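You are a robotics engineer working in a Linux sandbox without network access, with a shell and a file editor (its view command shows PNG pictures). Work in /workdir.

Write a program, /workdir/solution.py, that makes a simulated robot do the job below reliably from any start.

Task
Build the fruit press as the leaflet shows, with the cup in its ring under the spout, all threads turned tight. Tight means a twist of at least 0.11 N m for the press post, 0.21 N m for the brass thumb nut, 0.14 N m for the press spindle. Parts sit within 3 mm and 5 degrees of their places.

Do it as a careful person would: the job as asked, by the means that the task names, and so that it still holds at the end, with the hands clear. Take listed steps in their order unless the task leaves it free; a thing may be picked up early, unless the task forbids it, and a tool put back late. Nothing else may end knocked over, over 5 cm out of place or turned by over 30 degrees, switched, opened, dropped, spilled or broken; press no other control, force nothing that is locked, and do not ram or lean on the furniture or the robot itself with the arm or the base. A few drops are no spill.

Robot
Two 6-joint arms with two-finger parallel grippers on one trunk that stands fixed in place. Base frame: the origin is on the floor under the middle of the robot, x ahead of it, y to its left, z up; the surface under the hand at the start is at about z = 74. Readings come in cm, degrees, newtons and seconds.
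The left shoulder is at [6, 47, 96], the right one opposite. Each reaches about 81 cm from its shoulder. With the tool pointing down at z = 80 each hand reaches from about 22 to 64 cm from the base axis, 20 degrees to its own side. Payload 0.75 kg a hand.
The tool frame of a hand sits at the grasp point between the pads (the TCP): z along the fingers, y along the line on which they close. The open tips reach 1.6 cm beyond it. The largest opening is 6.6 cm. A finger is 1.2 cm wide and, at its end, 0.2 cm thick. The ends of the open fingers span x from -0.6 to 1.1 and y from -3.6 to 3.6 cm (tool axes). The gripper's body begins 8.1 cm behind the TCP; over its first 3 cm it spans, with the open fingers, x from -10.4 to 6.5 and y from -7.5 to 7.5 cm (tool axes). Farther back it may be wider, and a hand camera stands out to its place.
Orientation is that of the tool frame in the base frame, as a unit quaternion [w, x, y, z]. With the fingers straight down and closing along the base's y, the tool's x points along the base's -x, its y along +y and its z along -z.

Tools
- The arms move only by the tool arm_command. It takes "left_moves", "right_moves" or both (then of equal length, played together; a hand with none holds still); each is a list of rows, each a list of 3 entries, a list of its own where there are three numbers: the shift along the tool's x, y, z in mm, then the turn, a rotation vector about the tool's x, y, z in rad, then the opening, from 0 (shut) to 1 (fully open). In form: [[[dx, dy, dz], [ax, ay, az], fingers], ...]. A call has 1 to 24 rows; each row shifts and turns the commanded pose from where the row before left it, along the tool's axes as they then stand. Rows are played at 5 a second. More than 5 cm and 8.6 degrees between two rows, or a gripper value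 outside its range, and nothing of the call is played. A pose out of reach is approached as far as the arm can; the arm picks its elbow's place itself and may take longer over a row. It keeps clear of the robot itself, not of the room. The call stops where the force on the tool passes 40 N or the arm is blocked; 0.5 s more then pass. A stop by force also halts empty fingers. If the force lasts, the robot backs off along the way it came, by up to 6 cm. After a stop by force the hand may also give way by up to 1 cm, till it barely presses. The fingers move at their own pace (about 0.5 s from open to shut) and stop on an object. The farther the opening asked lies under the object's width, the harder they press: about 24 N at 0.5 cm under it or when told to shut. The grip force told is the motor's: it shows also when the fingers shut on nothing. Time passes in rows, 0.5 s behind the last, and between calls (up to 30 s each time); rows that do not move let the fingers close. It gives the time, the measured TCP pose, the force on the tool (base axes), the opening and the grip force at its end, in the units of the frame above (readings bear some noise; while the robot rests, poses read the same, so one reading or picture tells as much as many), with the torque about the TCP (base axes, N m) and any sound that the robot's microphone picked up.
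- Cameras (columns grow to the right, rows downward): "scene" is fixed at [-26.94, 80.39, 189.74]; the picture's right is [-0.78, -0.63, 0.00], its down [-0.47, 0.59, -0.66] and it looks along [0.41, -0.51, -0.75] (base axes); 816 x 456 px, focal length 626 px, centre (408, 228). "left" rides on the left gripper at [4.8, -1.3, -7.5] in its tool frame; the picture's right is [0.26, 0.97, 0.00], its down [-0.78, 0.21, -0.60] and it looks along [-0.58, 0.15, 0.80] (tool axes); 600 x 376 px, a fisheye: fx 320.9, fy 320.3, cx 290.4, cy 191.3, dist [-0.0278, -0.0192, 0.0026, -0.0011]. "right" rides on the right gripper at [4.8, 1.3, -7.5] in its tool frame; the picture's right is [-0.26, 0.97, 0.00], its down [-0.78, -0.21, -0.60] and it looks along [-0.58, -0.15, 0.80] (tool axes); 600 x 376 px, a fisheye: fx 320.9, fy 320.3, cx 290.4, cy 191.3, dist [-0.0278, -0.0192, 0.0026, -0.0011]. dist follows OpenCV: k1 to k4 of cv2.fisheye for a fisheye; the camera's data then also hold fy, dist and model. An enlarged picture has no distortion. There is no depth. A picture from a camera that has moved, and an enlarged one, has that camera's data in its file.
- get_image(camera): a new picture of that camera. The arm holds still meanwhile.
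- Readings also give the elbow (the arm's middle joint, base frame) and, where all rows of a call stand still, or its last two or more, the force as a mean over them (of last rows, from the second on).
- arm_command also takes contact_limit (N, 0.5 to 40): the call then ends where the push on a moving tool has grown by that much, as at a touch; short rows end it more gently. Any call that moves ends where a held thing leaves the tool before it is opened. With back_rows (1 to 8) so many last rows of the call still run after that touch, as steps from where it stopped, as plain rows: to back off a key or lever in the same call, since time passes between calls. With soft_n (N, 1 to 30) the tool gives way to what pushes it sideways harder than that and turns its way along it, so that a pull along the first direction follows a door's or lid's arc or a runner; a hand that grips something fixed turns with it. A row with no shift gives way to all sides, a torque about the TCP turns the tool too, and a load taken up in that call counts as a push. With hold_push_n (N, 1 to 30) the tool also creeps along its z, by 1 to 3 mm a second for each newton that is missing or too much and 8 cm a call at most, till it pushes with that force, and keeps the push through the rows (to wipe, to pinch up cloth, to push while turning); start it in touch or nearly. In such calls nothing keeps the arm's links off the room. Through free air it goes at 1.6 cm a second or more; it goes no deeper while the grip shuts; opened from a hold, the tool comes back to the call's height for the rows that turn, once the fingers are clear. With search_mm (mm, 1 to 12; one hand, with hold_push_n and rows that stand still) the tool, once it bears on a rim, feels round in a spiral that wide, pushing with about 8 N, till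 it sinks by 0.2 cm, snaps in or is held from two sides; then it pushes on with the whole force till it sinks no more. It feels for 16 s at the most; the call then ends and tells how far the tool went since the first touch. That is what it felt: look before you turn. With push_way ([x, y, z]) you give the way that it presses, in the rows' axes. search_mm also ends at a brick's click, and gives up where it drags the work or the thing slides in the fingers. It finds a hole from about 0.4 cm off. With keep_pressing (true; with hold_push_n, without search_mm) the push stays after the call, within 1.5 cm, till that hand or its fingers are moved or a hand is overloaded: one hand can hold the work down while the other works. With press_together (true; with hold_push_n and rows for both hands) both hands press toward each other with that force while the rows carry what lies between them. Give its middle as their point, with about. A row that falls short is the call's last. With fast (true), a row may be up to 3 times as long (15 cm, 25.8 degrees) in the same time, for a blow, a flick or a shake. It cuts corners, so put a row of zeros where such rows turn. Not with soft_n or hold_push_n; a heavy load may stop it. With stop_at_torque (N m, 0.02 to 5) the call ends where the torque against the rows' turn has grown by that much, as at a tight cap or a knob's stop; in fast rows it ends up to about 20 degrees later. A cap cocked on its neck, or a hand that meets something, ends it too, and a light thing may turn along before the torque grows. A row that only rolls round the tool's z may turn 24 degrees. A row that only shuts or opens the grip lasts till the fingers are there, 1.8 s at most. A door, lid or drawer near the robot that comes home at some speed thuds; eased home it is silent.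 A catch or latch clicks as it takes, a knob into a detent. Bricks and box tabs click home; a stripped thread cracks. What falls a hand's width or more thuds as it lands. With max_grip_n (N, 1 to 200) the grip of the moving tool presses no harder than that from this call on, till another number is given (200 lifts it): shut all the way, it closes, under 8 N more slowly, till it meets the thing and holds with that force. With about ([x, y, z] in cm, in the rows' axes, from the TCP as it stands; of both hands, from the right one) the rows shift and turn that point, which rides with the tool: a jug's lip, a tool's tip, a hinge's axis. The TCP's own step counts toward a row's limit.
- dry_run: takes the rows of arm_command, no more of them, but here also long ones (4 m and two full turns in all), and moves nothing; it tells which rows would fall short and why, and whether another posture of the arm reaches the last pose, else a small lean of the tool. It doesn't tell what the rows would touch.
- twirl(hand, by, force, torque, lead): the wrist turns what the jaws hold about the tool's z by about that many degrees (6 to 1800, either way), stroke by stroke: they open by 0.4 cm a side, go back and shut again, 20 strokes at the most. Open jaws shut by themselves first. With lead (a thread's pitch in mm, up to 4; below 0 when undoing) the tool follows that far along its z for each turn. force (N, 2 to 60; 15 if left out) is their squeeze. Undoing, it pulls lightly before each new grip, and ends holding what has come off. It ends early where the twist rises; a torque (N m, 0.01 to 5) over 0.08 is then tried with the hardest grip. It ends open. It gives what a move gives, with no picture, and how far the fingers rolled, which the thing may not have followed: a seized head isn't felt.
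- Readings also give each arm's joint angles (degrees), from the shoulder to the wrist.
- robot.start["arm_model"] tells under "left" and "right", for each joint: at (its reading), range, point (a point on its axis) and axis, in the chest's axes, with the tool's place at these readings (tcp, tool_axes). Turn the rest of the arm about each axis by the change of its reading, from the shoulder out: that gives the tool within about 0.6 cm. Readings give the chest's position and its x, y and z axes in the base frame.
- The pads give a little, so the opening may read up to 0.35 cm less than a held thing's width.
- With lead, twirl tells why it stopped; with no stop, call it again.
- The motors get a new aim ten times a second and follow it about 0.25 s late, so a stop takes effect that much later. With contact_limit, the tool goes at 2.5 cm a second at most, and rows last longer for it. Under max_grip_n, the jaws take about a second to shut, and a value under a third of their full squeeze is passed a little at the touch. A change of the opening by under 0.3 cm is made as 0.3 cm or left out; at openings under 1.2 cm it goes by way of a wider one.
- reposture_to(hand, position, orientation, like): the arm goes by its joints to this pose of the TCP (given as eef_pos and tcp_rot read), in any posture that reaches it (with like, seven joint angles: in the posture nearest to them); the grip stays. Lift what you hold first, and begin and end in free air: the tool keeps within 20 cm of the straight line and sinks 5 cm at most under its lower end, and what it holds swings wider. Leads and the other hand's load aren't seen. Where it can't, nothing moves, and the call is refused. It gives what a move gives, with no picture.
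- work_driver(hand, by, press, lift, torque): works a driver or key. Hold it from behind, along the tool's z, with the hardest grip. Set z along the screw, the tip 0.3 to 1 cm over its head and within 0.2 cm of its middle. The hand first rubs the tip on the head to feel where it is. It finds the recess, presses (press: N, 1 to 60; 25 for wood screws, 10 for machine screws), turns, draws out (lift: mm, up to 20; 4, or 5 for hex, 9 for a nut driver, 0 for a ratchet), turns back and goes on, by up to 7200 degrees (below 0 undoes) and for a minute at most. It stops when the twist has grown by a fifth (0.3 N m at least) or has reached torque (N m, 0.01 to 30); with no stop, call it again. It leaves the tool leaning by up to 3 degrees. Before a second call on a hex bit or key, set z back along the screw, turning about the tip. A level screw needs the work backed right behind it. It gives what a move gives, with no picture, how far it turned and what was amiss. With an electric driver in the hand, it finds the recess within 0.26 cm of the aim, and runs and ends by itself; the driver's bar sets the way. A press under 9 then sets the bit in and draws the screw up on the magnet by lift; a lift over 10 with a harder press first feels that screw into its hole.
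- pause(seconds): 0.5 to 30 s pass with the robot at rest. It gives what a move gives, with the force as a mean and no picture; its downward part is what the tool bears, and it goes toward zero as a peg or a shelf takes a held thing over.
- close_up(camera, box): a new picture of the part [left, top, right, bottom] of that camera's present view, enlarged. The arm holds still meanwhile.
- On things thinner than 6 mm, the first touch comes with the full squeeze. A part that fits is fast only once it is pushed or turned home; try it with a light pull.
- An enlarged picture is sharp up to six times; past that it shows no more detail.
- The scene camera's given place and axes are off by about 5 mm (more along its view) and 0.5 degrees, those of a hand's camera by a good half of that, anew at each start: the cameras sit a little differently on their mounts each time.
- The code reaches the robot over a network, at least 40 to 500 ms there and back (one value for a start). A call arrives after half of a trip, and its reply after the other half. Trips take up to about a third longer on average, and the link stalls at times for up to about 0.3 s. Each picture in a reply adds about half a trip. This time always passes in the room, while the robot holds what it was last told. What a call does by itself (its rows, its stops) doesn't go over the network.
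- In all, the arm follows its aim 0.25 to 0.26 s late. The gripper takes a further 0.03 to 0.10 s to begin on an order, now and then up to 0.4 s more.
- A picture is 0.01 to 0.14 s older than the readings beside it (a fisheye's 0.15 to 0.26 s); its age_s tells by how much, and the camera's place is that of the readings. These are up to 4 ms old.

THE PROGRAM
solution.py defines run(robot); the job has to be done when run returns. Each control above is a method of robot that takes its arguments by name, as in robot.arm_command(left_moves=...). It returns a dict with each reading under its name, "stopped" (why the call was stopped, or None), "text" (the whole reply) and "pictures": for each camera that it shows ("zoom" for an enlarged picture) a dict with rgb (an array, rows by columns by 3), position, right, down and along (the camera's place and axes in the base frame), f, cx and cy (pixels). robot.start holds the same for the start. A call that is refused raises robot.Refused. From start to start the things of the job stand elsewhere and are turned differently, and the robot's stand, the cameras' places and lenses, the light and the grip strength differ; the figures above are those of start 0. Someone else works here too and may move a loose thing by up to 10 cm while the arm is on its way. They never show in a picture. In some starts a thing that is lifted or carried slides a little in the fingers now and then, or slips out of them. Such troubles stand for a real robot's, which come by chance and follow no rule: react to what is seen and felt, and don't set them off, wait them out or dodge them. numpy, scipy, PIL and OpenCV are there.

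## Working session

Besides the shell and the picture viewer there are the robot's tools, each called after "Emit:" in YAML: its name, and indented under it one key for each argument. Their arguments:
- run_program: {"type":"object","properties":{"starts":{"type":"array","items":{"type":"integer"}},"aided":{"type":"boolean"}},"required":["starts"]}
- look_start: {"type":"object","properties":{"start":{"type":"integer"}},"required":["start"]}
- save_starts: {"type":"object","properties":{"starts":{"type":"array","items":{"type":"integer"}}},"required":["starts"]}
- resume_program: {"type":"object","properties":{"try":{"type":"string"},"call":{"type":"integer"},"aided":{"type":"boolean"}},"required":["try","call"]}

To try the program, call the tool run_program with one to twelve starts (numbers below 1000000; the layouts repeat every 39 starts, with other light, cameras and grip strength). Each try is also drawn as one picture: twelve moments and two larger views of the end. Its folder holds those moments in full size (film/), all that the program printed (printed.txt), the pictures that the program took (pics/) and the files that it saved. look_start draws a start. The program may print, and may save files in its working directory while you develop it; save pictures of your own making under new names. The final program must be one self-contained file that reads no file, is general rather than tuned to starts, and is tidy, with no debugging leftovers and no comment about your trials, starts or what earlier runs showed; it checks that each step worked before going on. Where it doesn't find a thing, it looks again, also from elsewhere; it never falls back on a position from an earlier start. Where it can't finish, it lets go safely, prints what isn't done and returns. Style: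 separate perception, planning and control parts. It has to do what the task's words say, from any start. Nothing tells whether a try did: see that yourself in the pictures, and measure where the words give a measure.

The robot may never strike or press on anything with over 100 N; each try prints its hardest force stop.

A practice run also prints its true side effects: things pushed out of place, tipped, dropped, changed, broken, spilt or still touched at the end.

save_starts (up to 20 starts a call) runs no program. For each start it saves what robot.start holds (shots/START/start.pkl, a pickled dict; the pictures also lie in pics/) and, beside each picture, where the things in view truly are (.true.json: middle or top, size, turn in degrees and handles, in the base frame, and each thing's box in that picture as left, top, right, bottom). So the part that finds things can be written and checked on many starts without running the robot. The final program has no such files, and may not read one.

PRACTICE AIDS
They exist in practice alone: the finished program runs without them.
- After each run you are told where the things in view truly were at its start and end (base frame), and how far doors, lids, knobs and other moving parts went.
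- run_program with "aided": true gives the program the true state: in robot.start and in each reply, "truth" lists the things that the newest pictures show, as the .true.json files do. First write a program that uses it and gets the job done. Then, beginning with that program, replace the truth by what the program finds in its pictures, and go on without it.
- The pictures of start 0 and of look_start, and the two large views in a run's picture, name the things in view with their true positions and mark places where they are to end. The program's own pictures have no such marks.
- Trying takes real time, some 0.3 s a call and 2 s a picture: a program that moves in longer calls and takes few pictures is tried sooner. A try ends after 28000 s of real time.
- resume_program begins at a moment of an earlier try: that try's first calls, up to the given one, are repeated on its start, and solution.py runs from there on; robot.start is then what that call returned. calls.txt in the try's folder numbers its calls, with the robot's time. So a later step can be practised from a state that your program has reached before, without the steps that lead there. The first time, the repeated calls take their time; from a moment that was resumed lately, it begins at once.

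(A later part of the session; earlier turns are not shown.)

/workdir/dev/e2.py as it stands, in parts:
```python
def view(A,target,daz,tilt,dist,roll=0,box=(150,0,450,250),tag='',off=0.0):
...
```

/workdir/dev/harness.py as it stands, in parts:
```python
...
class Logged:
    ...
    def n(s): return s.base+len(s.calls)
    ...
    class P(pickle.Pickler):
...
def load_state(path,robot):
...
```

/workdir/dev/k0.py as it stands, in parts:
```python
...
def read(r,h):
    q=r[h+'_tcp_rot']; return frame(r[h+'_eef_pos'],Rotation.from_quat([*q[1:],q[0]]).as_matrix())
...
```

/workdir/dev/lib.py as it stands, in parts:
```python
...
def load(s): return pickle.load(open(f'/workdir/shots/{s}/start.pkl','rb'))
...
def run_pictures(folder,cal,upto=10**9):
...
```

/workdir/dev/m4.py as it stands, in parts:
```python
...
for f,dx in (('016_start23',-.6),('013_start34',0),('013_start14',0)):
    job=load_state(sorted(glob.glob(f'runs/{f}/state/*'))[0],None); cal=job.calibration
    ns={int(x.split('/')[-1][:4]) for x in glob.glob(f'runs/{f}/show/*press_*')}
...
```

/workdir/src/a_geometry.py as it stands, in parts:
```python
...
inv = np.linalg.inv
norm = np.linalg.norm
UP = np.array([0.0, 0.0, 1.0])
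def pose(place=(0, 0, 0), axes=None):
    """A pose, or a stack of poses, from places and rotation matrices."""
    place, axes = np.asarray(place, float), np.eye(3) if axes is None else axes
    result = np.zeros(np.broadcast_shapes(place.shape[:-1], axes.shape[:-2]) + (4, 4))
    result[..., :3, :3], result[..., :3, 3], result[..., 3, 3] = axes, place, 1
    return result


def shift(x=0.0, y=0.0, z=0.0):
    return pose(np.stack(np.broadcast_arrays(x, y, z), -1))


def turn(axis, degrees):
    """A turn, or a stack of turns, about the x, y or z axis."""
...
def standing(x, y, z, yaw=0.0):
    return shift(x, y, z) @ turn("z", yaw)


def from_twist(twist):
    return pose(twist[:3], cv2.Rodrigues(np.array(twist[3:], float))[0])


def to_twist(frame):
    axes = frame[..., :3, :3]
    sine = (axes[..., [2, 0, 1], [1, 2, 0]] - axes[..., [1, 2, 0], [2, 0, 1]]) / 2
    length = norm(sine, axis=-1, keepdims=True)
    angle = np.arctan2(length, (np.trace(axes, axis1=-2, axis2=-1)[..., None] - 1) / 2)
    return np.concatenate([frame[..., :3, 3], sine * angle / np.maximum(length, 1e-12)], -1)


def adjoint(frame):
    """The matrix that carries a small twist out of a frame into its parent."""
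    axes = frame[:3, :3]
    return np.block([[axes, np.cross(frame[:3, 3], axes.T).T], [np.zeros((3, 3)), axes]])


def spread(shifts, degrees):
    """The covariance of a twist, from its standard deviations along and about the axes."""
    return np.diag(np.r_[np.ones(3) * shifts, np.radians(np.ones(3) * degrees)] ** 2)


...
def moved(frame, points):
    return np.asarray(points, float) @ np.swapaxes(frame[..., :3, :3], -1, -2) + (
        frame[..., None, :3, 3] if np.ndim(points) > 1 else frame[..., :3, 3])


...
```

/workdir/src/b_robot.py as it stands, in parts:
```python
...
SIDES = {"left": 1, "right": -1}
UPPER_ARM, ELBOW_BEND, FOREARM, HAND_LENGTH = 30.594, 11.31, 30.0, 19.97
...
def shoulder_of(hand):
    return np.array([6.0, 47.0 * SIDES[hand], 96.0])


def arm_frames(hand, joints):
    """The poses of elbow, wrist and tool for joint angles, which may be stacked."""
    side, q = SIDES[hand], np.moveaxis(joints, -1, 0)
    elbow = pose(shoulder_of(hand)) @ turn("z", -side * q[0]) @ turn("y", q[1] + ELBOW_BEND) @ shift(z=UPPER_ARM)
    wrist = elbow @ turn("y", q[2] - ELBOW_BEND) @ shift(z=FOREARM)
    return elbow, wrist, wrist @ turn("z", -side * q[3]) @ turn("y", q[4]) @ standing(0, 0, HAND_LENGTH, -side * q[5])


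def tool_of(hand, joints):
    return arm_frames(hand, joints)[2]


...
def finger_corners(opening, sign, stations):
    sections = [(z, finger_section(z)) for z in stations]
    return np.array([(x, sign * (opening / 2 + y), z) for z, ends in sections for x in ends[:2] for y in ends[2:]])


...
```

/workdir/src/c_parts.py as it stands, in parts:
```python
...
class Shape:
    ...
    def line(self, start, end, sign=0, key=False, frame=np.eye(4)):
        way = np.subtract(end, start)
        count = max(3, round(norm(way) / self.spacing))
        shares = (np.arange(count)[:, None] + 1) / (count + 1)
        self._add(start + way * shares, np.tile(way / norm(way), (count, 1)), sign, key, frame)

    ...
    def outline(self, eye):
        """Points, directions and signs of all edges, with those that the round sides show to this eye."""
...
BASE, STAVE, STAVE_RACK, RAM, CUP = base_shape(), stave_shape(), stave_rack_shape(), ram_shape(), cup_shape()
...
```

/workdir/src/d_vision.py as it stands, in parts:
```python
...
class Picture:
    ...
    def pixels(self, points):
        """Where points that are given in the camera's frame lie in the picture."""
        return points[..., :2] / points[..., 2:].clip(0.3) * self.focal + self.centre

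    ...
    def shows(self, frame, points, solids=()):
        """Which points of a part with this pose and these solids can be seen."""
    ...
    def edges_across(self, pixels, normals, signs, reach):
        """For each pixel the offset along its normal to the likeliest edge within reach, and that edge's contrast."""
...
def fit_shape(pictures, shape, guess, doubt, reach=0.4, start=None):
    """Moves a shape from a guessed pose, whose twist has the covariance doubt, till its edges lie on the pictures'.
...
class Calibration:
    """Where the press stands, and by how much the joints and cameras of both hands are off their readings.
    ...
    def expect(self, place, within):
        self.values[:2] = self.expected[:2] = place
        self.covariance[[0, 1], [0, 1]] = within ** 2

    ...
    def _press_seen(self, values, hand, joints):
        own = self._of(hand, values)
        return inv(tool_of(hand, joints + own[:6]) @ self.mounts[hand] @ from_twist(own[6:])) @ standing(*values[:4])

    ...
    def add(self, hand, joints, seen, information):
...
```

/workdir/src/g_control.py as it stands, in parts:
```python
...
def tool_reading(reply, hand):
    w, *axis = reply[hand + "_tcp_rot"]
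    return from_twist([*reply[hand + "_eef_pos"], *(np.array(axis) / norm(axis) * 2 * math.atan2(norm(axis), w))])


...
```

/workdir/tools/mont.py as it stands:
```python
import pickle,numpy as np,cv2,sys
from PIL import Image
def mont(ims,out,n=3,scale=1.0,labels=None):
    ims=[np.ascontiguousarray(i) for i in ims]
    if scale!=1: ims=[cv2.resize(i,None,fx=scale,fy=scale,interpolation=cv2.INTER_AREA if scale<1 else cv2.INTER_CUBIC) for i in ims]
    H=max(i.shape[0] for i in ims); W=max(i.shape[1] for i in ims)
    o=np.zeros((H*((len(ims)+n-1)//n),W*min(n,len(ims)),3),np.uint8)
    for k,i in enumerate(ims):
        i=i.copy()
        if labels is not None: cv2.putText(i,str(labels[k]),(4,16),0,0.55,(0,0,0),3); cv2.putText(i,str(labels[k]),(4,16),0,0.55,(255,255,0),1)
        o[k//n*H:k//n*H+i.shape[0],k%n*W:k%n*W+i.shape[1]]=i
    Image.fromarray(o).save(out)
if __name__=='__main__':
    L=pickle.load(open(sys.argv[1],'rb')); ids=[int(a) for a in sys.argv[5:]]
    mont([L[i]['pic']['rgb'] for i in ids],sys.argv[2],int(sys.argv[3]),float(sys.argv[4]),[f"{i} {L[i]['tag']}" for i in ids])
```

View /tmp/m.png

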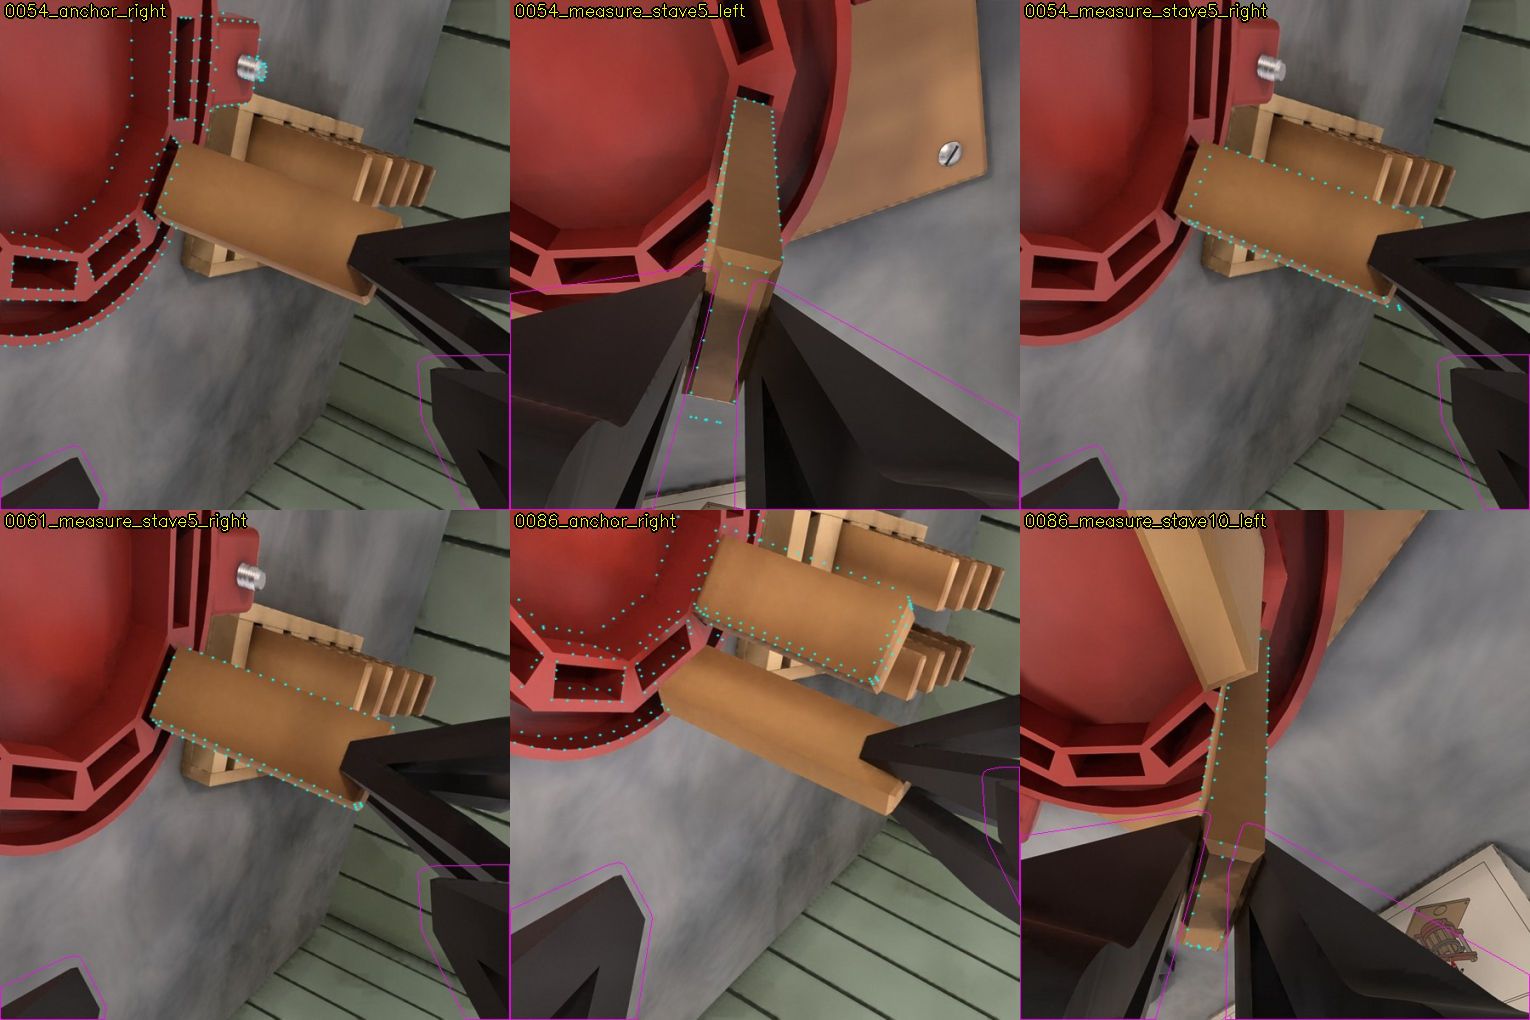

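```bash
cd /workdir && export OMP_NUM_THREADS=1 OPENBLAS_NUM_THREADS=1 && cat > dev/t25.py <<'EOF'
exec(open('/workdir/dev/lib.py').read())
out={}
for name,fs in (('23',['016_start23','018_start23','017_start23']),('34',['013_start34']),('14',['013_start14'])):
    job=load_state(sorted(glob.glob(f'runs/{fs[0]}/state/*'))[0],None); cal=job.calibration; S=[]
    for f in fs:
        for p in run_pictures('runs/'+f,cal):
            fits=[fit_shape([p],BASE,cal.press,spread(1,2),r) for r in (0.4,0.9)]; fit=max(fits,key=lambda f:f.support)
            if fit.support>0.62 and fit.seen>100: S.append((p.hand,p.read,inv(p.camera)@fit.pose,fit.information,f[:3],p.n,fit.support,fit.seen,p.reply))
    out[name]=(cal.mounts,cal.press,S); print(name,len(S))
pickle.dump(out,open('dev/sight2.pkl','wb'))
EOF
python dev/t25.py; cat > dev/t26.py <<'EOF'
exec(open('/workdir/dev/lib.py').read())
for name,(mounts,press,S) in pickle.load(open('dev/sight2.pkl','rb')).items():
    cal=Calibration(mounts); cal.expect(press[:2,3],2)
    for s in S: cal.add(*s[:4])
    print(name,cal.values[:4]); print(cal.values[4:16]*([1]*9+[57]*3)); print(cal.values[16:]*([1]*9+[57]*3))
    for s,g in zip(S,cal.sightings):
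        e=to_twist(inv(s[2])@cal._press_seen(cal.values,s[0],s[1])); 
        if name=='23': print(s[0][0],s[4],s[5],'%.2f'%s[6],s[7],s[1].round(),adjoint(shift(z=-7))@e*[1,1,1,57,57,57],'%.1f'%norm(g.whitening@e))
EOF
python dev/t26.py
```

```text
23 46
34 23
14 22
23 [45.69  4.67 74.14 -0.1 ]
[-1.79 -0.18 -0.23  5.4   1.26  1.85  0.34 -0.12  0.89 -0.3  -0.06 -0.11]
[-1.34 -0.5   0.31  3.04  1.66 -0.7  -0.09 -0.07  0.04  0.02  0.48  0.36]
l 016 6 0.87 725 [ 49.  26.  59.  -0.  83. -29.] [ 0.08  0.17  0.07 -0.12 -0.05  0.02] 3.9
l 016 9 0.84 681 [  52.   43.   39.   -6.   98. -152.] [ 0.01 -0.09  0.08 -0.39 -0.11  0.18] 4.0
l 016 11 0.90 717 [  68.   -1.  112.  -39.   45. -151.] [ 0.01 -0.12  0.17 -0.49  0.09 -0.09] 5.3
l 016 15 0.89 687 [ 77.  -2. 124. -66.  41. 121.] [-0.16  0.03  0.    0.09  0.16 -0.48] 5.6
l 016 17 0.93 565 [ 83.  56.  30. -53. 105. 127.] [ 0.   -0.09  0.14 -0.31 -0.13 -0.25] 4.9
l 016 20 0.86 639 [ 22.  46.  40.  30. 100. 140.] [-0.06 -0.   -0.07 -0.06  0.04 -0.04] 1.9
l 016 22 0.89 654 [ 30.  -0. 112.  30.  46. 143.] [ 0.05 -0.1   0.17 -0.43  0.09 -0.28] 5.4
r 016 27 0.88 722 [ 56.  41.  34.  -0.  93. -88.] [ 0.03  0.08  0.09  0.78 -0.23  0.07] 7.0
r 016 29 0.86 718 [  56.   18.   79.   -4.   57. -147.] [-0.02  0.07 -0.    0.6   0.13  0.21] 6.4
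r 016 33 0.87 713 [ 57.  49.  31.  -9.  88. 118.] [-0.   -0.14 -0.08  0.14 -0.23  0.24] 5.3
r 016 35 0.85 704 [ 85.   1. 110. -55.  49.  84.] [ 0.01  0.27  0.35  0.73 -0.14  0.36] 6.8
r 016 38 0.88 663 [ 39.  12.  97.  28.  46. 154.] [-0.06  0.01 -0.02  0.3   0.09  0.29] 4.5
r 016 41 0.91 557 [ 55.   1. 120.  -0.  10.  28.] [ 0.06  0.17  0.28  0.58  0.03 -0.02] 5.2
r 016 43 0.76 692 [  16.    2.  129.   77.   50. -119.] [ 0.07 -0.    0.11  0.25 -0.05  0.22] 4.0
l 016 52 0.70 158 [43. 46. 45. -6. 83.  3.] [ 0.1   0.05  0.04 -0.01 -0.14  0.13] 2.1
l 016 65 0.74 195 [43. 46. 41. -6. 88.  3.] [ 0.03  0.03 -0.08 -0.03 -0.01 -0.04] 1.8
l 016 82 0.65 204 [ 41.  48.  42.   3.  76. -36.] [ 0.06  0.03 -0.01  0.02  0.13 -0.08] 1.5
l 016 88 0.65 177 [ 42.  52.  35.   0.  82. -35.] [ 0.08 -0.02 -0.03  0.05 -0.01  0.01] 1.5
l 018 9 0.69 163 [43. 46. 45. -6. 83.  3.] [ 0.07 -0.04  0.03 -0.15  0.02 -0.02] 1.8
r 018 10 0.78 201 [ 35.  30.  89.  74.  37. -39.] [-0.03  0.03 -0.06  0.13  0.03  0.15] 1.3
l 018 16 0.66 139 [43. 47. 45. -6. 84.  2.] [ 0.03  0.04  0.02  0.09  0.05 -0.04] 1.1
r 018 17 0.78 201 [ 35.  30.  89.  74.  37. -39.] [-0.01  0.02 -0.04  0.09  0.03  0.09] 0.9
l 018 23 0.66 144 [43. 47. 42. -6. 85.  3.] [-0.11 -0.05  0.01  0.05  0.16 -0.18] 2.2
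r 018 24 0.84 201 [ 35.  30.  89.  74.  37. -39.] [-0.02  0.02 -0.02  0.1   0.01  0.13] 0.9
r 018 32 0.74 213 [ 35.  30.  89.  74.  37. -39.] [-0.02  0.   -0.04  0.06  0.03  0.05] 0.8
l 018 41 0.67 186 [ 41.  49.  40.   3.  76. -36.] [ 0.05  0.01  0.01 -0.13  0.15 -0.2 ] 2.0
r 018 42 0.64 150 [ 35.  30.  89.  74.  37. -39.] [-0.02 -0.   -0.04 -0.02  0.01  0.06] 0.6
r 018 48 0.63 150 [ 35.  30.  89.  74.  37. -39.] [-0.03  0.01 -0.02  0.01  0.03  0.09] 0.7
l 018 54 0.63 183 [ 41.  46.  46.   3.  73. -35.] [-0.    0.01  0.06  0.23 -0.    0.21] 1.4
r 018 55 0.64 150 [ 35.  30.  89.  74.  37. -39.] [-0.05  0.02 -0.01  0.05  0.03  0.09] 0.8
l 017 10 0.76 239 [ 33.  56.  37.  39.  77. -84.] [-0.02 -0.02  0.08 -0.14  0.03 -0.03] 1.7
l 017 14 0.75 237 [ 33.  58.  41.  42.  74. -90.] [-0.02 -0.04 -0.04 -0.04  0.08  0.05] 1.4
l 017 17 0.75 208 [ 32.  56.  39.  42.  76. -88.] [ 0.02 -0.05 -0.09 -0.08 -0.07 -0.09] 2.0
l 017 21 0.75 225 [ 31.  60.  40.  48.  76. -94.] [-0.05  0.02 -0.01  0.12  0.06 -0.03] 1.3
l 017 24 0.75 277 [ 32.  59.  36.  45.  79. -89.] [ 0.02  0.02  0.03 -0.19  0.07  0.09] 2.1
l 017 28 0.72 196 [ 32.  61.  37.  45.  77. -91.] [-0.04  0.   -0.03  0.11  0.04  0.01] 1.2
l 017 31 0.67 293 [ 32.  58.  37.  45.  79. -89.] [-0.03  0.02 -0.06 -0.04  0.07 -0.05] 1.5
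l 017 35 0.73 180 [ 32.  62.  33.  46.  79. -88.] [-0.01  0.   -0.05 -0.11 -0.07 -0.19] 2.0
l 017 38 0.69 279 [ 32.  58.  38.  45.  77. -92.] [-0.02 -0.08  0.05 -0.17  0.11 -0.07] 2.0
l 017 44 0.79 227 [ 32.  61.  34.  46.  78. -92.] [-0.06 -0.02 -0.07 -0.07  0.14 -0.08] 2.1
l 017 47 0.68 285 [ 32.  59.  37.  45.  78. -90.] [ 0.    0.03 -0.07 -0.02  0.1  -0.04] 1.7
l 017 53 0.74 257 [ 32.  62.  32.  44.  80. -88.] [-0.05 -0.01 -0.01 -0.08  0.   -0.02] 1.2
l 017 56 0.72 271 [ 31.  58.  38.  46.  78. -91.] [ 0.01  0.04 -0.04  0.03 -0.04 -0.07] 1.1
l 017 62 0.67 265 [ 32.  60.  37.  47.  78. -92.] [-0.05 -0.   -0.    0.03 -0.02  0.12] 1.4
l 017 65 0.77 227 [ 31.  58.  38.  47.  78. -92.] [ 0.06 -0.1   0.35 -0.07 -0.05 -0.24] 7.1
l 017 71 0.79 226 [ 31.  62.  34.  48.  78. -90.] [-0.07 -0.01 -0.03 -0.01  0.06 -0.03] 1.4
34 [41.22 14.59 73.97 -0.84]
[ 1.7  -0.1   0.41 -2.42 -2.78  0.42 -0.09 -0.09  0.72 -0.01 -0.12 -0.08]
[-0.7   0.07  0.19 -0.05  1.52  0.17 -0.08  0.09 -0.11 -0.11  0.05  0.05]
14 [56.28  4.56 74.   -0.27]
[ 0.41  0.17 -0.36  0.1  -1.07  2.63  0.16 -0.1   0.05  0.14 -0.13 -0.15]
[ 0.31  0.2  -0.03 -2.43  0.39 -5.17  0.13 -0.22 -0.16  0.19 -0.1  -0.15]
```

```bash
cd /workdir && export OMP_NUM_THREADS=1 OPENBLAS_NUM_THREADS=1 && cat > dev/t27.py <<'EOF'
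exec(open('/workdir/dev/lib.py').read())
from scipy.optimize import least_squares
D=pickle.load(open('dev/sight2.pkl','rb'))
def fk(hand,q,v):
    side=SIDES[hand]; el,wr,T=arm_frames(hand,q); sh=shoulder_of(hand)
    out=lambda P:((P[:,:2]-sh[:2])*np.c_[np.cos(np.radians(-side*q[:,0])),np.sin(np.radians(-side*q[:,0]))]).sum(1)
    com=moved(T,np.array([0,0,-11.]))
    g=np.zeros_like(q); g[:,1]=(out(el[:,:3,3])*1.5+out(wr[:,:3,3])+out(com))/150; g[:,2]=(out(wr[:,:3,3])+out(com)-2*out(el[:,:3,3]))/60
    ax3=wr[:,:3,2]; g[:,3]=-side*np.einsum('ni,ni->n',np.cross(com-wr[:,:3,3],-UP),ax3)/9
    ax4=(wr@turn('z',-side*q[:,3]))[:,:3,1]; g[:,4]=np.einsum('ni,ni->n',np.cross(com-wr[:,:3,3],-UP),ax4)/9
    qq=q+v['off']+v['gain']*(q-[50,30,70,0,70,0])/100+v['flex']*g+v['sin']*np.sin(np.radians(q))+v['cos']*np.cos(np.radians(q)); q=np.moveaxis(qq,-1,0); L=v['len']; tw=v['skew']
    e=pose(sh)@from_twist(v['base']*[1,1,1,.0175,.0175,.0175])@turn('z',-side*q[0])@turn('x',tw[0])@turn('y',q[1]+ELBOW_BEND)@shift(0,L[3],UPPER_ARM+L[0])@turn('x',tw[1])@turn('z',tw[2])
    w=e@turn('y',q[2]-ELBOW_BEND)@shift(L[4],0,FOREARM+L[1])@turn('x',tw[3])
    return w@turn('z',-side*q[3])@turn('x',tw[4])@turn('y',q[4])@turn('x',tw[5])@standing(0,0,HAND_LENGTH+L[2],-side*q[5])
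SD=dict(off=[2,2,2,3.5,3,3.5],mount=[.3,.3,.6,.3,.3,.3],base=[.5,.5,.5,1,1,1],gain=[1]*6,flex=[1]*6,len=[.4]*6,skew=[.6]*6,sin=[.7]*6,cos=[.7]*6)
for groups in ([],['base'],['gain'],['flex'],['len'],['skew'],['sin','cos'],['base','len'],['base','skew','len']):
  print(groups)
  for name,(mounts,press,S) in D.items():
    G=['off','mount']+groups; data={}
    for h in SIDES:
        s=[x for x in S if x[0]==h and not(x[4]=='017' and x[5]>15)]; Wh=[]
        for x in s:
            c=adjoint(inv(x[2])); Wh.append(np.linalg.cholesky(inv(inv(x[3]+inv(spread(10,30)))+c@spread(.04,.08)@c.T)).T)
        data[h]=(np.array([x[1] for x in s]),np.array([x[2] for x in s]),np.array(Wh))
    def unpack_(x):
        x=x[4:].reshape(2,len(G),6); return {h:{**{k:np.zeros(6) for k in SD},**{k:x[i,j]*SD[k] for j,k in enumerate(G)}} for i,h in enumerate(SIDES)}
    def res(x):
        V=unpack_(x); P=standing(*(np.r_[press[:2,3],74,0]+x[:4]*[5,5,.05,2])); r=[x]
        for h,(q,seen,Wh) in data.items():
            r.append(np.einsum('nij,nj->ni',Wh,to_twist(inv(seen)@inv(fk(h,q,V[h])@mounts[h]@from_twist(V[h]['mount']*[1,1,1,.0175,.0175,.0175]))@P)).ravel())
        return np.concatenate(r)
    o=least_squares(res,np.zeros(4+12*len(G))); n=len(o.x); V=unpack_(o.x)
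    print('  ',name,'rms %.2f prior %.1f'%(np.sqrt((o.fun[n:]**2).mean()),(o.x**2).sum()),*[V[h][k] for k in groups[:1] for h in SIDES])
EOF
python dev/t27.py
```

```text
[]
   23 rms 1.69 prior 38.1
   34 rms 1.09 prior 6.1
   14 rms 1.08 prior 6.1
['base']
   23 rms 0.93 prior 13.8 [ 0.02  0.42 -0.09 -0.31 -0.01  0.3 ] [-0.02 -0.42 -0.13  0.22  0.19 -0.17]
   34 rms 1.03 prior 4.8 [-0.09 -0.04  0.06  0.12  0.08 -0.31] [ 0.09  0.04  0.03  0.17 -0.07 -0.12]
   14 rms 0.82 prior 6.0 [-0.01  0.01 -0.02  0.04  0.09 -0.08] [ 0.02 -0.01  0.02 -0.19 -0.29  0.07]
['gain']
   23 rms 1.48 prior 51.6 [ 0.55  0.55  0.15  0.19  0.1  -0.09] [ 0.05  0.14 -0.49 -0.11 -0.43 -0.05]
   34 rms 0.96 prior 6.6 [-0.31 -0.07 -0.02 -0.06  0.23  0.05] [-0.22 -0.35 -0.41  0.21 -0.18  0.03]
   14 rms 1.01 prior 6.5 [ 0.15  0.18  0.05 -0.09 -0.15 -0.  ] [-0.12 -0.21 -0.27  0.17 -0.39 -0.01]
['flex']
   23 rms 1.53 prior 49.0 [ 0.    0.4  -0.4  -0.17  0.07 -0.  ] [ 0.    0.42  0.38 -0.02 -0.26  0.  ]
   34 rms 1.05 prior 6.3 [-0.    0.04 -0.01  0.14 -0.09  0.  ] [-0.    0.07  0.52 -0.13 -0.02  0.  ]
   14 rms 1.02 prior 7.2 [-0.    0.08 -0.01  0.07  0.11 -0.  ] [-0.   -0.13  0.96 -0.11 -0.17  0.  ]
['len']
   23 rms 1.21 prior 19.8 [-0.07 -0.25  0.15  0.12  0.04  0.  ] [-0.37 -0.33 -0.05 -0.05  0.09  0.  ]
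   34 rms 1.07 prior 4.7 [-0.   -0.05  0.18  0.   -0.04 -0.  ] [ 0.05 -0.03 -0.07  0.1  -0.02  0.  ]
   14 rms 0.97 prior 6.7 [ 0.07  0.03  0.09 -0.01  0.01 -0.  ] [-0.02 -0.09  0.05  0.23  0.05  0.  ]
['skew']
   23 rms 1.40 prior 31.2 [-0.5   0.14  0.03  0.01  0.12  0.12] [ 0.79 -0.16 -0.08 -0.   -0.23  0.29]
   34 rms 1.02 prior 6.7 [ 0.18  0.07  0.14  0.13 -0.02  0.05] [-0.19  0.08  0.06 -0.01 -0.02 -0.03]
   14 rms 1.01 prior 6.5 [ 0.01  0.05 -0.1   0.   -0.02  0.  ] [-0.1   0.01  0.02  0.11 -0.   -0.01]
['sin', 'cos']
   23 rms 1.37 prior 52.1 [-0.54  0.59 -0.27  0.03  1.03 -0.12] [ 0.09  0.55  0.21 -0.02  0.28 -0.08]
   34 rms 0.93 prior 6.7 [-0.09 -0.03 -0.04 -0.06 -0.07  0.1 ] [ 0.04 -0.15  0.14  0.12  0.04 -0.06]
   14 rms 0.93 prior 7.8 [ 0.01  0.01  0.01 -0.07 -0.06 -0.01] [ 0.03  0.08 -0.49  0.11  0.29 -0.03]
['base', 'len']
   23 rms 0.92 prior 12.7 [ 0.02  0.4  -0.22 -0.32 -0.    0.3 ] [-0.01 -0.4   0.01  0.19  0.17 -0.17]
   34 rms 0.97 prior 5.1 [-0.1  -0.15 -0.17  0.13  0.07 -0.32] [ 0.1   0.15 -0.1   0.17 -0.03 -0.14]
   14 rms 0.75 prior 6.4 [-0.02 -0.12 -0.05  0.05  0.1  -0.1 ] [ 0.03  0.12 -0.17 -0.18 -0.27  0.04]
['base', 'skew', 'len']
   23 rms 0.82 prior 13.2 [ 0.02  0.35 -0.27 -0.32  0.05  0.28] [-0.02 -0.35 -0.07  0.19  0.18 -0.14]
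   34 rms 0.93 prior 5.2 [-0.1  -0.15 -0.08  0.11  0.08 -0.32] [ 0.1   0.15 -0.11  0.18 -0.04 -0.15]
   14 rms 0.73 prior 6.7 [-0.02 -0.12 -0.05  0.04  0.06 -0.06] [ 0.02  0.12 -0.17 -0.19 -0.26  0.03]
```

```bash
cd /workdir && export OMP_NUM_THREADS=1 OPENBLAS_NUM_THREADS=1 && python - <<'EOF'
exec(open('/workdir/dev/lib.py').read())
print(load(23)['arm_model']['left'])
for s in (0,1,2,14,23,34,20,30):
    st=load(s); r=[]
    for h in SIDES:
        q=np.delete(st[h+'_joint angles'],2); r+=[(tool_of(h,q.astype(float))-tool_reading(st,h))[:3,3]]
    print(s,st['chest position'],*r,[round(st['pictures'][h][k],1) for h in SIDES for k in ('f','fy','cx','cy')])
EOF
cat >> dev/t27.py <<'EOF'
EOF
```

```text
{'at': [41.0, 8.65, 0.0, 80.66, 0.06, 91.69, 40.77], 'range': [[-175.0, 175.0], [-104.0, 70.0], [0.0, 0.0], [2.0, 178.0], [-175.0, 175.0], [-105.0, 126.0], [-175.0, 175.0]], 'point': [[6.0, 47.0, -4.8], [6.0, 47.0, 0.0], [6.0, 47.0, 0.0], [13.85, 40.18, 28.76], [28.94, 27.06, 29.01], [36.49, 20.49, 29.13], [36.34, 20.61, 18.65]], 'axis': [[0.0, 0.0, -1.0], [0.6561, 0.7547, 0.0], [0.0, 0.0, 0.0], [0.6561, 0.7547, 0.0], [-0.7546, 0.6561, -0.0121], [0.6561, 0.7547, -0.0011], [0.0138, -0.0106, 0.9998]], 'slides': [False, False, False, False, False, False, False], 'tcp': [36.22, 20.71, 9.15], 'tool_axes': [[-0.9999, 0.0032, 0.013], [0.0033, 0.9999, 0.0106], [-0.013, 0.0106, -0.9999]]}
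0 [0.01, -0.01, 96.01] [ 0.01 -0.02 -0.02] [ 0.01  0.05 -0.04] [320.9, 320.3, 290.4, 191.3, 320.9, 320.3, 290.4, 191.3]
1 [-0.0, -0.0, 95.99] [-0.01 -0.04 -0.01] [-0.03  0.03 -0.03] [320.9, 320.3, 290.4, 191.3, 320.9, 320.3, 290.4, 191.3]
2 [0.01, 0.0, 96.0] [ 0.02 -0.05 -0.06] [ 0.04  0.03 -0.03] [320.9, 320.3, 290.4, 191.3, 320.9, 320.3, 290.4, 191.3]
14 [0.0, 0.0, 96.01] [0.02 0.02 0.02] [ 0.04 -0.   -0.05] [320.9, 320.3, 290.4, 191.3, 320.9, 320.3, 290.4, 191.3]
23 [0.01, -0.02, 96.0] [-0.   -0.01 -0.05] [-0.01  0.07 -0.01] [320.9, 320.3, 290.4, 191.3, 320.9, 320.3, 290.4, 191.3]
34 [0.01, 0.02, 96.0] [ 0.03 -0.01 -0.04] [-0.03  0.06 -0.  ] [320.9, 320.3, 290.4, 191.3, 320.9, 320.3, 290.4, 191.3]
20 [-0.01, -0.01, 96.0] [0.06 0.01 0.  ] [ 0.05  0.02 -0.  ] [320.9, 320.3, 290.4, 191.3, 320.9, 320.3, 290.4, 191.3]
30 [0.0, -0.02, 96.0] [ 0.06 -0.01 -0.03] [ 0.03  0.08 -0.04] [320.9, 320.3, 290.4, 191.3, 320.9, 320.3, 290.4, 191.3]
```

```bash
cd /workdir && export OMP_NUM_THREADS=1 OPENBLAS_NUM_THREADS=1 && cat > dev/t28.py <<'EOF'
exec(open('/workdir/dev/lib.py').read())
# pixel-level lens test: extra columns for focal scale, aspect, radial distortion
for name,f in (('23','016_start23'),('34','013_start34'),('14','013_start14')):
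    job=load_state(sorted(glob.glob(f'runs/{f}/state/*'))[0],None); cal=job.calibration; acc={h:[np.zeros((4,4)),np.zeros(4)] for h in SIDES}
    for p in run_pictures('runs/'+f,cal):
        fit=fit_shape([p],BASE,cal.press,spread(1,2),0.9)
        if fit.support<0.75 or fit.seen<400: continue
        frame=fit.pose; view=inv(p.camera)@frame; P,Wy,sg=BASE.outline(inv(view)[:3,3]); sh=p.shows(frame,P,BASE.solids); loc=moved(view,P[sh]); px=p.pixels(loc)
        al=p.pixels(loc+0.01*Wy[sh]@view[:3,:3].T)-px; n=al[:,::-1]*[1,-1]/norm(al,axis=1,keepdims=True); off,con=p.edges_across(px,n,sg[sh],2.5)
        pull=np.c_[n,-(n*loc[:,:2]).sum(1)/loc[:,2]]*p.focal/loc[:,2:]@view[:3,:3]; R=np.c_[pull,np.cross(P[sh],pull)]; u=px-p.centre
        J=np.c_[R,(n*u).sum(1),n[:,1]*u[:,1],n*p.focal]; w=((con-2)/6).clip(0,1)/(1+(off/.6)**2)**2/0.4**2
        A=J.T@(J*w[:,None]); B=J.T@(w*off); S=A[6:,6:]-A[6:,:6]@inv(A[:6,:6])@A[:6,6:]; b=B[6:]-A[6:,:6]@inv(A[:6,:6])@B[:6]
        acc[p.hand][0]+=S; acc[p.hand][1]+=b
        if name=='23': print(p.hand,p.n,round(p.focal),p.centre.round(),'f%% %.2f +-%.2f'%(100*b[0]/S[0,0],100/S[0,0]**.5))
    for h,(S,b) in acc.items(): print(name,h,'f only %.2f%%'%(100*b[0]/S[0,0]),100*np.linalg.solve(S,b),100*np.sqrt(np.diag(inv(S))))
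EOF
python dev/t28.py
```

```text
left 6 248 [206. 498.] f% -0.40 +-0.11
left 9 361 [300. 537.] f% -0.17 +-0.07
left 11 456 [276. 530.] f% -0.21 +-0.11
left 15 248 [206. 498.] f% 0.01 +-0.08
left 17 530 [378. 638.] f% -0.04 +-0.12
left 20 513 [427. 638.] f% -0.06 +-0.09
left 22 538 [274. 635.] f% -0.04 +-0.10
right 27 278 [231. 507.] f% -0.08 +-0.10
right 29 456 [276. 569.] f% 0.03 +-0.09
right 33 277 [370. 507.] f% 0.02 +-0.09
right 35 389 [277. 555.] f% 0.05 +-0.07
right 38 538 [274. 635.] f% 0.14 +-0.10
right 41 645 [329. 695.] f% 0.07 +-0.10
right 43 365 [414. 560.] f% -0.05 +-0.13
23 left f only -0.11% [-0.13  0.06  0.02 -0.06] [0.05 0.03 0.02 0.06]
23 right f only 0.03% [ 0.04 -0.02  0.04  0.03] [0.05 0.04 0.03 0.08]
34 left f only -0.08% [-0.12  0.1   0.05 -0.14] [0.05 0.04 0.03 0.07]
34 right f only 0.01% [-0.03  0.1   0.03 -0.14] [0.06 0.03 0.03 0.07]
14 left f only -0.06% [-0.08  0.04 -0.02 -0.06] [0.06 0.04 0.03 0.08]
14 right f only -0.00% [ 0.1  -0.03 -0.04  0.12] [0.06 0.03 0.03 0.07]
```

```bash
cd /workdir && export OMP_NUM_THREADS=1 OPENBLAS_NUM_THREADS=1 && sed -e "s/^for groups in .*/MM={}\nfor groups in (['base'],['base','len']):/" -e "s/^    print('  ',name,'rms.*/    print('  ',name,'rms %.2f'%np.sqrt((o.fun[n:]**2).mean()),o.x[:4]*[5,5,.05,2]+np.r_[press[:2,3],74,0]); [print('     ',h,*[V[h][k] for k in G]) for h in SIDES]; MM.setdefault(name,{h:mounts[h]@from_twist(V[h]['mount']*[1,1,1,.0175,.0175,.0175]) for h in SIDES})/" dev/t27.py > dev/t29.py && cat >> dev/t29.py <<'EOF'
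ims=[]
for name,f in (('23','016_start23'),('34','013_start34'),('14','013_start14')):
    job=load_state(sorted(glob.glob(f'runs/{f}/state/*'))[0],None); P=run_pictures('runs/'+f,job.calibration)
    for h in SIDES:
        p=min((p for p in P if p.hand==h),key=lambda p:abs(p.centre[1]-500)+abs(p.centre[0]-300)+abs(p.focal-280)); im=cv2.resize(p.rgb,None,fx=2,fy=2,interpolation=cv2.INTER_CUBIC); im=(255*(im/255.)**.6).astype(np.uint8)
        for sign in (1,-1):
            c=finger_corners(6.6,sign,(1.6,-2)); u=(p.pixels(moved(inv(MM[name][h]),c))+.5)*2-.5
            for k in range(4): cv2.line(im,tuple(u[k].round().astype(int)),tuple(u[k+4].round().astype(int)),(0,255,255),1)
        ims.append(im[800:,150:1050])
mont(ims,'/tmp/m.png',2,0.85)
pickle.dump(MM,open('dev/mounts.pkl','wb'))
EOF
python dev/t29.py
```

```text
['base']
   23 rms 0.93 [45.55  4.85 74.   -0.09]
      left [-1.2   0.05 -0.23  5.26  1.12  2.11] [ 0.36 -0.12  0.91 -0.23  0.03 -0.03] [ 0.02  0.42 -0.09 -0.31 -0.01  0.3 ]
      right [-0.69 -0.3  -0.12  2.78  1.51 -0.34] [-0.06 -0.22  0.23 -0.18  0.35  0.27] [-0.02 -0.42 -0.13  0.22  0.19 -0.17]
   34 rms 1.03 [41.2  14.64 74.   -0.72]
      left [ 1.24 -0.22  0.45 -2.41 -2.81  0.41] [-0.1  -0.08  0.71 -0.03 -0.12 -0.09] [-0.09 -0.04  0.06  0.12  0.08 -0.31]
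      right [-0.49  0.2   0.28 -0.07  1.49  0.14] [-0.07  0.1  -0.11 -0.11  0.05  0.04] [ 0.09  0.04  0.03  0.17 -0.07 -0.12]
   14 rms 0.82 [56.25  4.57 74.   -0.33]
      left [ 0.33  0.08 -0.37  0.1  -1.05  2.59] [ 0.17 -0.09  0.03  0.14 -0.14 -0.15] [-0.01  0.01 -0.02  0.04  0.09 -0.08]
      right [ 0.26  0.3  -0.03 -2.3   0.35 -5.  ] [ 0.18 -0.2  -0.17  0.12 -0.13 -0.16] [ 0.02 -0.01  0.02 -0.19 -0.29  0.07]
['base', 'len']
   23 rms 0.92 [45.5   4.84 74.   -0.12]
      left [-1.19 -0.01 -0.18  5.25  1.13  2.09] [ 0.36  0.02  0.71 -0.23  0.03 -0.03] [ 0.02  0.4  -0.22 -0.32 -0.    0.3 ] [ 0.05 -0.06  0.23 -0.03 -0.07  0.  ]
      right [-0.68 -0.24 -0.2   2.8   1.5  -0.31] [-0.05 -0.11  0.1  -0.19  0.35  0.26] [-0.01 -0.4   0.01  0.19  0.17 -0.17] [-0.08 -0.01  0.15  0.01  0.09  0.  ]
   34 rms 0.97 [41.11 14.57 74.   -0.75]
      left [ 1.29 -0.17  0.41 -2.41 -2.82  0.45] [-0.09  0.05  0.52 -0.04 -0.12 -0.09] [-0.1  -0.15 -0.17  0.13  0.07 -0.32] [ 0.01 -0.13  0.14  0.02 -0.13 -0.  ]
      right [-0.54  0.21  0.25 -0.11  1.49  0.11] [-0.08  0.09 -0.11 -0.11  0.04  0.04] [ 0.1   0.15 -0.1   0.17 -0.03 -0.14] [-0.03 -0.17 -0.14  0.08 -0.05  0.  ]
   14 rms 0.75 [56.12  4.41 74.   -0.41]
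      left [ 0.41  0.07 -0.37  0.1  -1.05  2.6 ] [ 0.16 -0.05 -0.04  0.13 -0.14 -0.15] [-0.02 -0.12 -0.05  0.05  0.1  -0.1 ] [-0.   -0.05  0.03  0.01  0.01 -0.  ]
      right [ 0.16  0.26 -0.01 -2.31  0.35 -5.05] [ 0.19 -0.1  -0.33  0.11 -0.12 -0.16] [ 0.03  0.12 -0.17 -0.18 -0.27  0.04] [-0.04 -0.2  -0.02  0.04 -0.02  0.  ]
```

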